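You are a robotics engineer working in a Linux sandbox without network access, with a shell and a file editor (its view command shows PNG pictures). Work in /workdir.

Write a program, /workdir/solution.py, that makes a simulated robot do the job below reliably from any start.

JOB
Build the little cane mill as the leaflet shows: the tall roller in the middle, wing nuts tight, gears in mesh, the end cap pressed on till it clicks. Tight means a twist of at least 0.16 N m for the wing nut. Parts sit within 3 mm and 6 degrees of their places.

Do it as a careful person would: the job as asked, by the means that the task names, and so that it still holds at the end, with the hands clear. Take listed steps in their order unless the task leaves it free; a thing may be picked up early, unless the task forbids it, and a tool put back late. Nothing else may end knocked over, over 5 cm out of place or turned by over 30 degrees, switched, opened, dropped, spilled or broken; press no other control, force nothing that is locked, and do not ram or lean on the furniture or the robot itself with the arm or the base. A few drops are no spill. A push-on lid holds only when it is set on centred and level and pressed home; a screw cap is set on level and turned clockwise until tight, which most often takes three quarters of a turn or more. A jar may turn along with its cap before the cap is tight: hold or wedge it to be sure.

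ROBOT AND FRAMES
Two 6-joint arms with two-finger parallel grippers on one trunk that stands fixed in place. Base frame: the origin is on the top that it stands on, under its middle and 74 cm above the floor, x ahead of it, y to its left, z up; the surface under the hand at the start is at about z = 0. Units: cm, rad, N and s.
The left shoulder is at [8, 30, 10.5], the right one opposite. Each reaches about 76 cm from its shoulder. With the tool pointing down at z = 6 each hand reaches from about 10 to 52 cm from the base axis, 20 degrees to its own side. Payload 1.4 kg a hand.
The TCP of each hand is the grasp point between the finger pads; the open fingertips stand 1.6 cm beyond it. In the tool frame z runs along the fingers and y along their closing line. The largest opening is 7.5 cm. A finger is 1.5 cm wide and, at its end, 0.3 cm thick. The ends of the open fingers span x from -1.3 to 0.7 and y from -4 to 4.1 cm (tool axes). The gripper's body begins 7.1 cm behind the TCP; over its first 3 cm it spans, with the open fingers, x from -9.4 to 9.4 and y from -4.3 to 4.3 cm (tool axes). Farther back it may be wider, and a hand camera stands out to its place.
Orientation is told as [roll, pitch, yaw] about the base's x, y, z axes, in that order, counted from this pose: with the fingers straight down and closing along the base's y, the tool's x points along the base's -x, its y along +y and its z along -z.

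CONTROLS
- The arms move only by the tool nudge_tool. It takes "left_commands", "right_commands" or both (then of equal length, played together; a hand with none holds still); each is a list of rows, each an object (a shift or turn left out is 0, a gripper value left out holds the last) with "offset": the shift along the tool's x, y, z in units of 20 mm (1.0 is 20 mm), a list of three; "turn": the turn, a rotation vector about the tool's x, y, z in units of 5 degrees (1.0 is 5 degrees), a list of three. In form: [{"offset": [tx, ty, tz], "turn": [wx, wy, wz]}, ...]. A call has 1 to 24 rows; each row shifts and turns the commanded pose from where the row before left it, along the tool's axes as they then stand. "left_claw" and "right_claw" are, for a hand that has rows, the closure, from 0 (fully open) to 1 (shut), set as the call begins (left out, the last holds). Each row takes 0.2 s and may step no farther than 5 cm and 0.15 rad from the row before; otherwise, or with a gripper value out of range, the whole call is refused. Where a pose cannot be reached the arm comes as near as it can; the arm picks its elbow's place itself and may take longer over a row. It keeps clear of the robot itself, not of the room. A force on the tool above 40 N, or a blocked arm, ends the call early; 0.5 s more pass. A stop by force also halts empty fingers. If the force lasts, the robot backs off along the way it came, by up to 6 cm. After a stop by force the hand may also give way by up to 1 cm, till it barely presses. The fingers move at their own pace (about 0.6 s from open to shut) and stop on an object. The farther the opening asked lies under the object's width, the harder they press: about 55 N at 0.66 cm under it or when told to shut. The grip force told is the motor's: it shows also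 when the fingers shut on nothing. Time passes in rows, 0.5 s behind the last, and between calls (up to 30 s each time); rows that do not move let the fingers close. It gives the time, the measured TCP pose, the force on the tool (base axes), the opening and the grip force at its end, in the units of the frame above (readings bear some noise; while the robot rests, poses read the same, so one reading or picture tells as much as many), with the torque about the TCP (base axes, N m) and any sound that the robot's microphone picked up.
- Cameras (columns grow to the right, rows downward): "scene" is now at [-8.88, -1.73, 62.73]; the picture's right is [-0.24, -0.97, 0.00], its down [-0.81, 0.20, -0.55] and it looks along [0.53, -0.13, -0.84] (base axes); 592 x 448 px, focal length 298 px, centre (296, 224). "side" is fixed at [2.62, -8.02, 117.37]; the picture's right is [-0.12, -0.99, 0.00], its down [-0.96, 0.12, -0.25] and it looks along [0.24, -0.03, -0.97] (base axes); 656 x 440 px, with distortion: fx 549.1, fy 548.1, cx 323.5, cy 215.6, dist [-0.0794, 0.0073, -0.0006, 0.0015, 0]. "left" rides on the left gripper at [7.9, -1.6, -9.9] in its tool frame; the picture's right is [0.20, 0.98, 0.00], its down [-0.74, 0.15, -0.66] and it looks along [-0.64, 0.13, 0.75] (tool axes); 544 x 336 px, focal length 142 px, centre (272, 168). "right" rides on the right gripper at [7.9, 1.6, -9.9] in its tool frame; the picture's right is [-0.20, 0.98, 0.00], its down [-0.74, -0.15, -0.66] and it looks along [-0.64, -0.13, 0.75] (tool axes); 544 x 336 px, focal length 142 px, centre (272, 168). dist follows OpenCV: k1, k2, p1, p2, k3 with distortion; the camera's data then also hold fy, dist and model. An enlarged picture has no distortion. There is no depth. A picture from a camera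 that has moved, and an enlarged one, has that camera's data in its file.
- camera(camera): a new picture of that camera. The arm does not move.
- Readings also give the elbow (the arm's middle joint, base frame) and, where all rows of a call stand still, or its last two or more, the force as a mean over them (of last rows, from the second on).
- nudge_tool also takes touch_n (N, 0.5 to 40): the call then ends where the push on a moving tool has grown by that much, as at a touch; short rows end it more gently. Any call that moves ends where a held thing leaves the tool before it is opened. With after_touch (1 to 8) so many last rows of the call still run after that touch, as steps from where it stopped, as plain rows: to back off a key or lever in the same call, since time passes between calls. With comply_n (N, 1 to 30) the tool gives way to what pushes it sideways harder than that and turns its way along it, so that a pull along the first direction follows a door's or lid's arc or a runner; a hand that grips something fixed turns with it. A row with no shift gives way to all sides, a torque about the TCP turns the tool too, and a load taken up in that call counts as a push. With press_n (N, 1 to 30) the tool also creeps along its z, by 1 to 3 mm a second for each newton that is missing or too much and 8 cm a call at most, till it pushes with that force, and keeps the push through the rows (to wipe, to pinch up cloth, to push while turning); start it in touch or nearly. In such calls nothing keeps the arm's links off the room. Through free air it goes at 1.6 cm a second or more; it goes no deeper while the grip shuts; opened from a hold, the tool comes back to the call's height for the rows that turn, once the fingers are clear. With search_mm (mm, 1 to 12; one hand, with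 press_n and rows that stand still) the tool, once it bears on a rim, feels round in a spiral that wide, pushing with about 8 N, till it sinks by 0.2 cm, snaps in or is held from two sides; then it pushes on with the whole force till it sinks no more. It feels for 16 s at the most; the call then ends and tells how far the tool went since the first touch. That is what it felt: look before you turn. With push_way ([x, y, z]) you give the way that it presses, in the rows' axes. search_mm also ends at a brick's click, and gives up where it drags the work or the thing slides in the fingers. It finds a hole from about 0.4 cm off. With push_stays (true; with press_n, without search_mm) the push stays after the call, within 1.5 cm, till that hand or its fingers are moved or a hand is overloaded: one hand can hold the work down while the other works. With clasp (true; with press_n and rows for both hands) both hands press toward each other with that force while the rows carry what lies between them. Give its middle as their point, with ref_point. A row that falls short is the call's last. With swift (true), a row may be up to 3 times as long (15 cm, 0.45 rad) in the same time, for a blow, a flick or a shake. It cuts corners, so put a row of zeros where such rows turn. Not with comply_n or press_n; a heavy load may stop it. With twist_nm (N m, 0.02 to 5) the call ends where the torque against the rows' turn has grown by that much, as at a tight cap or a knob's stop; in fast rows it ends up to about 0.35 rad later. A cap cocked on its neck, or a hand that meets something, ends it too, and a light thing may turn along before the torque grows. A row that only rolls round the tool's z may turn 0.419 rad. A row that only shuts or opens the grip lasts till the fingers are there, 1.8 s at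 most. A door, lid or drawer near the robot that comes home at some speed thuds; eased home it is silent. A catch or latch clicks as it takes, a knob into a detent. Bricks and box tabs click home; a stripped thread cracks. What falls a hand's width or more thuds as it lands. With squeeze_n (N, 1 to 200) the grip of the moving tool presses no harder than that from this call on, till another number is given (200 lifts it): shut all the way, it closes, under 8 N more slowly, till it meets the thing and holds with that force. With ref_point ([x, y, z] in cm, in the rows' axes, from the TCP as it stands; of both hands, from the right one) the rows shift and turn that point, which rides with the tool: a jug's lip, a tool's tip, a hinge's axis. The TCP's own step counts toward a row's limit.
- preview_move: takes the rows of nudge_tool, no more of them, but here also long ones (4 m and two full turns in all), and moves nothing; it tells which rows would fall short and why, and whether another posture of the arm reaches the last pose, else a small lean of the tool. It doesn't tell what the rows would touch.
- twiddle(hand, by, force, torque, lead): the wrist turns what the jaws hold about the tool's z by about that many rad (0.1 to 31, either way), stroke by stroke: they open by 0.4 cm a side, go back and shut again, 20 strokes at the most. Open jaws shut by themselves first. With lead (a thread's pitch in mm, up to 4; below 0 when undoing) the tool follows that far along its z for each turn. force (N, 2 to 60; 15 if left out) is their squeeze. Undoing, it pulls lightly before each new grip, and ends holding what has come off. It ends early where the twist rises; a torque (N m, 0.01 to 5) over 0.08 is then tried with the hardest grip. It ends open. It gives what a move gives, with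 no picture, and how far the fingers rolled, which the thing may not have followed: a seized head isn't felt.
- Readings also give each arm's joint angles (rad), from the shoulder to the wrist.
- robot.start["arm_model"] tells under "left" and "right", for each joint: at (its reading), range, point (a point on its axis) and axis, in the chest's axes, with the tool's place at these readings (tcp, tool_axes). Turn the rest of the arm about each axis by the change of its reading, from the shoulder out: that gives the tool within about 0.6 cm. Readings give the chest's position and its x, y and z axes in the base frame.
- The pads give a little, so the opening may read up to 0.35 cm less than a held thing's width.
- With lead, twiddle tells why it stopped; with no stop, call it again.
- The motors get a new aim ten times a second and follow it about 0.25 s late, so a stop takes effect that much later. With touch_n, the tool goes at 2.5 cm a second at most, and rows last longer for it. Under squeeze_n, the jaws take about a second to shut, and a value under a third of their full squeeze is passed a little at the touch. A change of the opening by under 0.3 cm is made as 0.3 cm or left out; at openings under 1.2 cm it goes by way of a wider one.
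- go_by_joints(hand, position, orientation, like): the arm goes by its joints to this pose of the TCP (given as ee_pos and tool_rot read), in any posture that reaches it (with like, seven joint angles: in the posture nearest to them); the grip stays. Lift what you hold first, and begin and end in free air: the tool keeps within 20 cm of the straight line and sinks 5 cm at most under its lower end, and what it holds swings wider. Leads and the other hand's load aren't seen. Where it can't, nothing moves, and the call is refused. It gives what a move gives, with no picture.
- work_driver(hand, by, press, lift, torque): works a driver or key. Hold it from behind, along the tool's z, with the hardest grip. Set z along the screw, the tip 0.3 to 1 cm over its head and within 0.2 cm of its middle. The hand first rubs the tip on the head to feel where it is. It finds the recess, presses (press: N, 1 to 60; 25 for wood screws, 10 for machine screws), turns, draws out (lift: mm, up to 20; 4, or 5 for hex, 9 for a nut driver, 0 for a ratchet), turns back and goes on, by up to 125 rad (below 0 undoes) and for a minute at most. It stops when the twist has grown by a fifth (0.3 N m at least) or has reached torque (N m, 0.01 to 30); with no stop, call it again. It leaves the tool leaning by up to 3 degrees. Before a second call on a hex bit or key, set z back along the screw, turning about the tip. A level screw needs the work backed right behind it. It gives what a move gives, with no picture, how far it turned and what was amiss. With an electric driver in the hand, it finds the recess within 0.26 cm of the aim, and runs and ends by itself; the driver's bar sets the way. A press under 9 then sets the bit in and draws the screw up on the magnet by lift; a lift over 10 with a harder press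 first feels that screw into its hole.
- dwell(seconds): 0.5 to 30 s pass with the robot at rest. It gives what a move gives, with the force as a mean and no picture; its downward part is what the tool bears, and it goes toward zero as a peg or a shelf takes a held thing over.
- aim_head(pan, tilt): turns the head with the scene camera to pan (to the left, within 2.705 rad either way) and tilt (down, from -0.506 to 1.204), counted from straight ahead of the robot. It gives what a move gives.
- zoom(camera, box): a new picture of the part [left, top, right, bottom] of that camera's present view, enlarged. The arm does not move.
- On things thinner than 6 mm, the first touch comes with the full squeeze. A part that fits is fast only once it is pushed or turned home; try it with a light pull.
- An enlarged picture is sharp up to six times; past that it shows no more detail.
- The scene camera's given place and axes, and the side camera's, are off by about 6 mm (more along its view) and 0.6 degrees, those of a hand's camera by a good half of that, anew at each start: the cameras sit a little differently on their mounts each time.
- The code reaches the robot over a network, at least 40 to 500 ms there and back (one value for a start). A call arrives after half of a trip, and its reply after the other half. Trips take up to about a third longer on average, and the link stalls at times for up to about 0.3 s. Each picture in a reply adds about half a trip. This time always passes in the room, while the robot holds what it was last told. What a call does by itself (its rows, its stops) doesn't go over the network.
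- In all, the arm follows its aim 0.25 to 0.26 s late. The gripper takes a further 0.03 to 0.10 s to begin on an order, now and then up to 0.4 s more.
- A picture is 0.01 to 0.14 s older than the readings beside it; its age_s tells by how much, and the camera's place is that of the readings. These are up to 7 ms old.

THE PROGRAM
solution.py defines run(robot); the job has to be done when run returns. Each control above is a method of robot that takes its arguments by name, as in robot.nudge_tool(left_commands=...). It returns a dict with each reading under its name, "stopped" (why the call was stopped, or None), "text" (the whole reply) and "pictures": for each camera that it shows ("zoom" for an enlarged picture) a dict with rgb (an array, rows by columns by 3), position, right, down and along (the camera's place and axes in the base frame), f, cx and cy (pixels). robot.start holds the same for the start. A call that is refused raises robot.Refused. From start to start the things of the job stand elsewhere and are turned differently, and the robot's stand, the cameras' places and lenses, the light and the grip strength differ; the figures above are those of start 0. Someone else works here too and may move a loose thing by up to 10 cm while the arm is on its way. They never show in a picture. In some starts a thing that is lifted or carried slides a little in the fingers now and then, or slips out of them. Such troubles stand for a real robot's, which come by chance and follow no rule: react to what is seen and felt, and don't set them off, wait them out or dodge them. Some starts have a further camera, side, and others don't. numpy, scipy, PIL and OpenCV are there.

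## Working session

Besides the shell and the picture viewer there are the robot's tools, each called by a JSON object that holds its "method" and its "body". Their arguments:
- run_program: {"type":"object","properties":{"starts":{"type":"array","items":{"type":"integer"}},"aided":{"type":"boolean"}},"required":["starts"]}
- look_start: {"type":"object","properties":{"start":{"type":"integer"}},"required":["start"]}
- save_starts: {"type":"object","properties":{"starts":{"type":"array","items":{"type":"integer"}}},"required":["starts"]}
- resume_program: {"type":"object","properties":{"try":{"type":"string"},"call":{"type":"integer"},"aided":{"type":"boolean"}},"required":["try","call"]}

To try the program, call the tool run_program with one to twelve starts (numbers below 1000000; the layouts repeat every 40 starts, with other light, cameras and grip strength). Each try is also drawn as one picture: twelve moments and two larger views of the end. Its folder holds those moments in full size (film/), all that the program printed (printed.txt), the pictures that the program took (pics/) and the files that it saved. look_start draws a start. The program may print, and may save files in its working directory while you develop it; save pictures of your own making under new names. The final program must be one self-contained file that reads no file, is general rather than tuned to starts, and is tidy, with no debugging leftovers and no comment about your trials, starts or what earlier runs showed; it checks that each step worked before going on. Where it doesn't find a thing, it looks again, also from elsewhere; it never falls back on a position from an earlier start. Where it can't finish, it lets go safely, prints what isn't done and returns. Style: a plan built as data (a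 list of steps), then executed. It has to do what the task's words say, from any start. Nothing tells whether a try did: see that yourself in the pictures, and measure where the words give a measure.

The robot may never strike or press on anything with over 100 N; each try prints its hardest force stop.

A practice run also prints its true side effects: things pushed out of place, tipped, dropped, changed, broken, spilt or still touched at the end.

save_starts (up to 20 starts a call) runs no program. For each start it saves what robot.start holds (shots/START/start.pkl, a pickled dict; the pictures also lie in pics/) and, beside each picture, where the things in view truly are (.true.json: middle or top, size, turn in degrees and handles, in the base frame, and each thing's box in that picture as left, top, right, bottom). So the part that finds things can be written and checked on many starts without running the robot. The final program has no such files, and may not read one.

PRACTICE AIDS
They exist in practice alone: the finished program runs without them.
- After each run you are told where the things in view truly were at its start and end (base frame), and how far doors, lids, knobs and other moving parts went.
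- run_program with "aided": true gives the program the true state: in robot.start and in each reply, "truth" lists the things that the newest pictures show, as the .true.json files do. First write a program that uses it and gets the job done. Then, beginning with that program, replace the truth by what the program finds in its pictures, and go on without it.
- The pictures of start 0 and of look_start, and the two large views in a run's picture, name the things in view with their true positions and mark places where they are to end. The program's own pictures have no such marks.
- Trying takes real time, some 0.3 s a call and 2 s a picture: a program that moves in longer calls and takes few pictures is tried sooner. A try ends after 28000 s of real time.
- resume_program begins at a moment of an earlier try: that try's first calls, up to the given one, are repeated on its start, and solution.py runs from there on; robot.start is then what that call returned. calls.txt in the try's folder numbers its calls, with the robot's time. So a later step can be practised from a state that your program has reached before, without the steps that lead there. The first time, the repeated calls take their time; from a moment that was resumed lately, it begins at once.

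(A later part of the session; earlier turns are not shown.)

```bash
cd /workdir && for f in src/*.py; do grep -v '# DEV$' $f | awk -v f=$f 'length>120{c++} END{print f, c+0}'; done; for f in src/*.py; do awk -v f=$f 'length>130 && !/# DEV$/{print f":"NR": "$0}' $f; done; python3 -c "import black" ; python3 -c "import pyflakes"; python3 --version
```

```text
src/a_geo.py 0
src/b_shape.py 0
src/c_fit.py 0
src/d_kit.py 4
src/e_arm.py 6
src/f_world.py 2
src/g_eyes.py 14
src/h_plan.py 14
src/i_steps.py 0
src/j_hands.py 21
src/k_build.py 9
src/d_kit.py:195:     It may be found at these tilts or as it rests after a lay: let go at one tilt, it comes to a second, rolled by a third angle."""
src/g_eyes.py:239:             fit = Fit([Sighting(view, FOOT_SHAPE, [mill], covers=covers) for view in views], [mill]).run((1.0, 0.5, 0.2, 0.0, 0.0))
src/g_eyes.py:255:         return [part for part in world.seated() if world.is_open(part.seat, part.kind, world.parts) and self.is_absent(part, views)]
src/g_eyes.py:333:                 agreement, share = np.transpose([match(view, field, kind.pattern, T, offsets)[:2] for view, field in pairs], (1, 0, 2))
src/g_eyes.py:350:             known = [solid for solid in self.world.solids() if not in_tray or solid[0] is not FOOT_SHAPE] + [(RIM_SHAPE, np.eye(4))]
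src/g_eyes.py:359:         """Look for a missing part at a point. If one is clearly there, it is known from now on; if a hint of one, it is a lead."""
src/g_eyes.py:361:         worth, fit, part = identify(self.world, self.world.missing(kinds), close_up(point, 2 * size + 6), point, 1.2 + 0.25 * size)
src/h_plan.py:94:     costs = costs + 1.5 * up[:, 1] ** 2 + 0.5 * (1 + up[:, 2]) + spot.socket * (2.5 * (1 + up[:, 2]) + 5.0 * (looking_away + shaky))
src/h_plan.py:153:             if np.ptp(ground(skin[low])) > 0 or skin[:, 2].min() > ground(xy) + 0.05 or World.distance_to(skin, solids).min() < 0.9:
src/h_plan.py:155:             spot = Spot(T, kind.turns if on_end or kind.turns < 24 else 2, cost=0.04 * abs(let_go - rest) + 0.5 * (rest % 180 > 0))
src/h_plan.py:219:     return np.concatenate([rate(world, arm, part, Spot(part.T, part.kind.turns), grips_of(part.kind))[0] for arm in world.arms.values()])
src/h_plan.py:237:             spot.cost += REGRASP_COST * (spot.rest.T[2, 2] < 0.9) + 2 * taking_cost(world, part, kept + [Part(other.kind, spot.rest.T)])
src/h_plan.py:251:         gaps = [world.distance(at + 0.3 * Z, rest.solids() + world.stand).min() for at in np.linspace(skin, skin + way * (far + 0.5), 8)]
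src/h_plan.py:260:             outcomes = [resting(kind, rot(Z * turn * DEG) @ part.T[:3, :3], part.middle + far * way) for turn in (0, 0, -25, 25, -50, 50)]
src/j_hands.py:84:         return [(FOOT_SHAPE, self.world.mill)] + [(p.detail or p.kind.shape, p.T) for p in self.world.seated() if p not in without]
src/j_hands.py:136:         fit = Fit([Sighting(view, shape, [T], [camera], covers) for shape, T in ((FOOT_SHAPE, self.world.mill), (BOARD_SHAPE, np.eye(4)))],
src/j_hands.py:220:         around = [Sighting(view, shape, [link], eyes[view], [c for c in covers if c[1] is not T] + [(part.kind.solid, solid)], 300)
src/j_hands.py:230:         seen, afar = ([fit.score_of([s for s in group if (s.view in fixed) == far]) for group in (itself, around)] for far in (False, True))
src/j_hands.py:266:         views = [self.eyes.shoot(arm.side, part.middle, 2 * min(size, 6.0) + 8)] + self.eyes.shoot_fixed(part.middle, 2 * size + 8)
src/j_hands.py:387:             true = tilt < min(1.5 * DEG, allowed / kind.shape.half[:2].max()) and turn < (allowed / 12 if kind is BRIDGE else 3 * DEG)
src/k_build.py:91:             Spot(self.seat_of(step), 2, ((0, 0), (pause, 0), (pause, turn * DEG), (top, turn * DEG)), socket=True, cost=abs(turn) / 30)
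src/k_build.py:97:         self.put_in(arm, station(seat, threaded), np.subtract(step.ledges[2:4], threaded), rollers, most=6.0, twist=0.5 * DEG, firm=0.0)
src/k_build.py:135:             reply = arm.sweep([at(bearing) for bearing in arc(start, last, 0.3 if height > 0.1 else 0.16)], 0.0, swift=True, twist_nm=0.25)
src/k_build.py:217:             if not arm.held and arm.opening < NUT_OPENING - 0.5 and self.world.arm_clearance(arm, arm.q[None], NUT_OPENING)[0] > 0:
Python 3.13.15Traceback (most recent call last):
  File "<string>", line 1, in <module>
    import black
ModuleNotFoundError: No module named 'black'
Traceback (most recent call last):
  File "<string>", line 1, in <module>
    import pyflakes
ModuleNotFoundError: No module named 'pyflakes'
```

```bash
cd /workdir && cp -r src /tmp/src_060pre && cp solution.py /tmp/final_pre.py && for f in src/*.py; do awk -v f=$(basename $f) 'length>120 && !/# DEV$/{print substr(f,1,1)":"NR":"$0}' $f; done
```

```text
d:195:    It may be found at these tilts or as it rests after a lay: let go at one tilt, it comes to a second, rolled by a third angle."""
d:237:BUSH = Kind("bush", 3, "bronze", bush_shape(), 24, along_axis(2.8, [1.9]) + along_axis(1.8, [0.6], 0.3), (0, 180, 72, 90, 35),
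d:245:           [Hold((0, 0, 0.7), 1.8, (90,)), Hold((0, 0, 1.55), 4.15, (0,), 0.6), Hold((0, 0, 1.55), 4.05, (-16, 16), SHAKY),
d:249:GEAR = Kind("gear", 3, "black", gear_shape(), 6, [Hold((0, 0, 2.0), 2.35, (30,)), Hold((0, 0, 0.6), 5.6, (15, 45), SHAKY)],
e:80:    """For postures of an arm in the base frame, how far its hand keeps from that arm, the foot plates and the parked arm."""
e:87:    gaps = [np.linalg.norm(np.maximum(abs(pts - base + 6 * Z) - (1.3, 7.9, 0), 0), axis=-1) - 2.3 for base in ARM_BASE.values()]
e:88:    gaps = np.min(gaps + [line_distance(pts, shoulder, elbow) - 4.1, line_distance(pts, *parked) - 5.2], 0) - balls[:, 3]
e:90:    return np.hstack([gaps, np.linalg.norm(pts[:, -1:] - shoulder, axis=-1) - 7.4, line_distance(wrist, *parked) - 9.0]).min(1)
e:197:        """How far the hand keeps from the robot itself: truly, and by the readings, which the robot's own guard goes by."""
e:245:        return np.sqrt((misfits(optimize.least_squares(softened, self.errors / ERROR_SIZES, max_nfev=15).x) ** 2).mean(1))
f:78:            if part.kind in self.missing(kinds) and all(np.linalg.norm(part.middle - p.middle) > 1.5 for p in self.parts + leads):
f:174:            gains = 25 * self.arm_clearance(arm, vias, opening, load=load) + 10 * spread * arm.tool_at(vias)[:, 2, 3].clip(0, 35)
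g:85:    weights[:, 0, 0], weights[:, 1, 0], weights[:, 2, 1] = normals[:, 0] ** 2 - normals[:, 1] ** 2, 2 * normals.prod(1), 1
g:105:    """The poses near a point at which a part's edges best agree with the views: the best few, and the best at each tilt."""
g:238:            mill, covers = Unknown(world.mill, [doubt, doubt, 0.01], [0.01, 0.01, 4 * doubt]), world.solids(fixtures=False)
g:239:            fit = Fit([Sighting(view, FOOT_SHAPE, [mill], covers=covers) for view in views], [mill]).run((1.0, 0.5, 0.2, 0.0, 0.0))
g:248:        """See whether the foot has shifted on the board. Returns the topmost parts in it that don't show where they should."""
g:255:        return [part for part in world.seated() if world.is_open(part.seat, part.kind, world.parts) and self.is_absent(part, views)]
g:269:            fit = Fit([Sighting(view, shape, [place], [camera], covers, pitch=1.0) for view, camera in zip(views, cameras)],
g:285:        return [view for x in (-10.0, 14.0) for y in (37, -35, 1) for view in self.shoot_fixed(np.array([x, y, 2.0]), 48.0)]
g:293:            fit = Fit([Sighting(view, LEAFLET_SHAPE, [stand]) for view in views], [stand]).run((1.0, 0.5, 0.2, 0.05, 0.0))
g:303:                self.world.bystanders.append((heap_shape(0.5 + 0.5 * math.sqrt(len(patch) / math.pi)), pose((*centre, TABLE))))
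g:333:                agreement, share = np.transpose([match(view, field, kind.pattern, T, offsets)[:2] for view, field in pairs], (1, 0, 2))
g:350:            known = [solid for solid in self.world.solids() if not in_tray or solid[0] is not FOOT_SHAPE] + [(RIM_SHAPE, np.eye(4))]
g:359:        """Look for a missing part at a point. If one is clearly there, it is known from now on; if a hint of one, it is a lead."""
g:361:        worth, fit, part = identify(self.world, self.world.missing(kinds), close_up(point, 2 * size + 6), point, 1.2 + 0.25 * size)
h:50:        for bearing, lean in itertools.product(hold.headings, range(-175, 180, 5) if kind.turns < 24 else range(-170, 181, 10)):
h:56:                    found.append((G, hold.width, hold.cost + cost + 4.0 * max(hidden_share(kind, G, hold.width) - 0.5, 0)))
h:94:    costs = costs + 1.5 * up[:, 1] ** 2 + 0.5 * (1 + up[:, 2]) + spot.socket * (2.5 * (1 + up[:, 2]) + 5.0 * (looking_away + shaky))
h:111:        costs = sum(strain(world, arm, stations, np.full(len(bearings), opening), [nut]) for opening in (1.8, NUT_OPENING))
h:116:            options.append((min(np.ptp(run), 184 * DEG) + 0.2 * spare - 0.5 * lean, arm, grip, run[-1] - spare, run[0] + spare))
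h:153:            if np.ptp(ground(skin[low])) > 0 or skin[:, 2].min() > ground(xy) + 0.05 or World.distance_to(skin, solids).min() < 0.9:
h:155:            spot = Spot(T, kind.turns if on_end or kind.turns < 24 else 2, cost=0.04 * abs(let_go - rest) + 0.5 * (rest % 180 > 0))
h:180:            turn = np.trace((poses @ np.tile(self.grips.poses, (2, 1, 1)))[:, :3, :3] @ tool[:3, :3].T, axis1=1, axis2=2)
h:219:    return np.concatenate([rate(world, arm, part, Spot(part.T, part.kind.turns), grips_of(part.kind))[0] for arm in world.arms.values()])
h:237:            spot.cost += REGRASP_COST * (spot.rest.T[2, 2] < 0.9) + 2 * taking_cost(world, part, kept + [Part(other.kind, spot.rest.T)])
h:243:    """Pushes with the fingertips that slide a part, as (how easy it may then be to grip, arm, part, tool's start, move)."""
h:251:        gaps = [world.distance(at + 0.3 * Z, rest.solids() + world.stand).min() for at in np.linspace(skin, skin + way * (far + 0.5), 8)]
h:257:                          + strain(rest, arm, np.array([pose(move * share) @ tools for share in (0.33, 0.67, 1)]), openings)
h:260:            outcomes = [resting(kind, rot(Z * turn * DEG) @ part.T[:3, :3], part.middle + far * way) for turn in (0, 0, -25, 25, -50, 50)]
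j:15:    return [shifted(arm.in_hand, far * way) for far in (1.5, 2.5, 3.5, 4.5) for way in ways if far < shape.half.max()] + pivots
j:49:        """Set the empty fingers; where they might touch something meanwhile, first go part of the way to the parking place."""
j:51:            return np.min([self.world.arm_clearance(arm, q, between) for between in np.linspace(arm.opening, opening, 4)], 0)
j:84:        return [(FOOT_SHAPE, self.world.mill)] + [(p.detail or p.kind.shape, p.T) for p in self.world.seated() if p not in without]
j:88:        q = np.random.default_rng(2).uniform([-2.2, -0.6, 0.6, -0.3, -0.8, -1.7], [2.2, 1.3, 2.4, 1.4, 0.8, 1.7], (45000, 6))
j:123:                eyes.name_part(next(group for group in SEARCHES if lead.kind in group), eyes.close_ups(arm), lead.middle)
j:136:        fit = Fit([Sighting(view, shape, [T], [camera], covers) for shape, T in ((FOOT_SHAPE, self.world.mill), (BOARD_SHAPE, np.eye(4)))],
j:155:        fit = Fit([Sighting(view, open_fingers_shape(), [np.eye(4)], [mount])], [mount]).hunt((1.0, 0.4, 0.1, 0.0, 0.0), 12)
j:183:        """Look at a part from over it, and put right both its pose and the hand's. Returns whether it lies as was thought."""
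j:186:        near, far = self.eyes.shoot(arm.side, part.middle, size), self.eyes.shoot_fixed(part.middle, 2 * kind.shape.radius + 4)
j:220:        around = [Sighting(view, shape, [link], eyes[view], [c for c in covers if c[1] is not T] + [(part.kind.solid, solid)], 300)
j:230:        seen, afar = ([fit.score_of([s for s in group if (s.view in fixed) == far]) for group in (itself, around)] for far in (False, True))
j:252:        views = [self.eyes.shoot(arm.side, *span) for span in spans] + self.eyes.shoot_fixed(middle, 2 * kind.shape.radius + 8)
j:253:        tries = [(arm.in_hand, wider, CLEAR) for wider in (doubt, 2.0, 4.0)] + [(slip, 2.5, CLEAR + 0.05) for slip in slips(arm)]
j:266:        views = [self.eyes.shoot(arm.side, part.middle, 2 * min(size, 6.0) + 8)] + self.eyes.shoot_fixed(part.middle, 2 * size + 8)
j:268:            place = Unknown(part.T @ spin(angle), 0.12 * wider, [1.5 * wider, 1.5 * wider, turn * wider], about=part.middle)
j:298:            arm.reach(shifted(T, -Z * (self.world.clearance(T[None], hand_balls(arm.side, opening), [])[0] + 0.15)), step=0.3)
j:387:            true = tilt < min(1.5 * DEG, allowed / kind.shape.half[:2].max()) and turn < (allowed / 12 if kind is BRIDGE else 3 * DEG)
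j:404:            stride = 0.15 if force else min([1.2] + [max(height - ledge + 0.35, 0.5) for ledge in ledges if height > ledge - 0.2])
j:406:            turns = np.array([1, -1, 0]) * twist * min(4 * force / most, 3) if force and twist and height > 0.3 else (0,)
j:435:            arm.reach(*[shifted(seat, Z * height + aside) @ inv(arm.in_hand) for height, aside in zip(heights, asides)], step=0.6)
k:26:        """Get a part for the step into a hand, gripped so that it can go to one of the goals, and bring it over that."""
k:91:            Spot(self.seat_of(step), 2, ((0, 0), (pause, 0), (pause, turn * DEG), (top, turn * DEG)), socket=True, cost=abs(turn) / 30)
k:97:        self.put_in(arm, station(seat, threaded), np.subtract(step.ledges[2:4], threaded), rollers, most=6.0, twist=0.5 * DEG, firm=0.0)
k:135:            reply = arm.sweep([at(bearing) for bearing in arc(start, last, 0.3 if height > 0.1 else 0.16)], 0.0, swift=True, twist_nm=0.25)
k:173:        way = ((0, 0), (pause, -HEX_PLAY), (pause, HEX_PLAY), (pause, turn), (top, turn - 0.2), (top, turn + 0.2), (top, turn))
k:175:        goals = [Spot(seat @ spin(k * 60 * DEG), step.kind.turns, way, socket=True, cost=12.0 * (k != 0)) for k in sixths]
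k:182:        arm.reach(*[station(seat, pause + 0.1, angle) @ inv(arm.in_hand) for angle in (*arc(turn, beyond, 0.1), beyond / 2, 0.0)])
k:217:            if not arm.held and arm.opening < NUT_OPENING - 0.5 and self.world.arm_clearance(arm, arm.q[None], NUT_OPENING)[0] > 0:
k:257:            views, turn = self.eyes.close_ups(arm)(seat[:3, 3], 2 * step.kind.shape.radius + 8), rotvec(inv(seat) @ lost[-1].T)[2]
```

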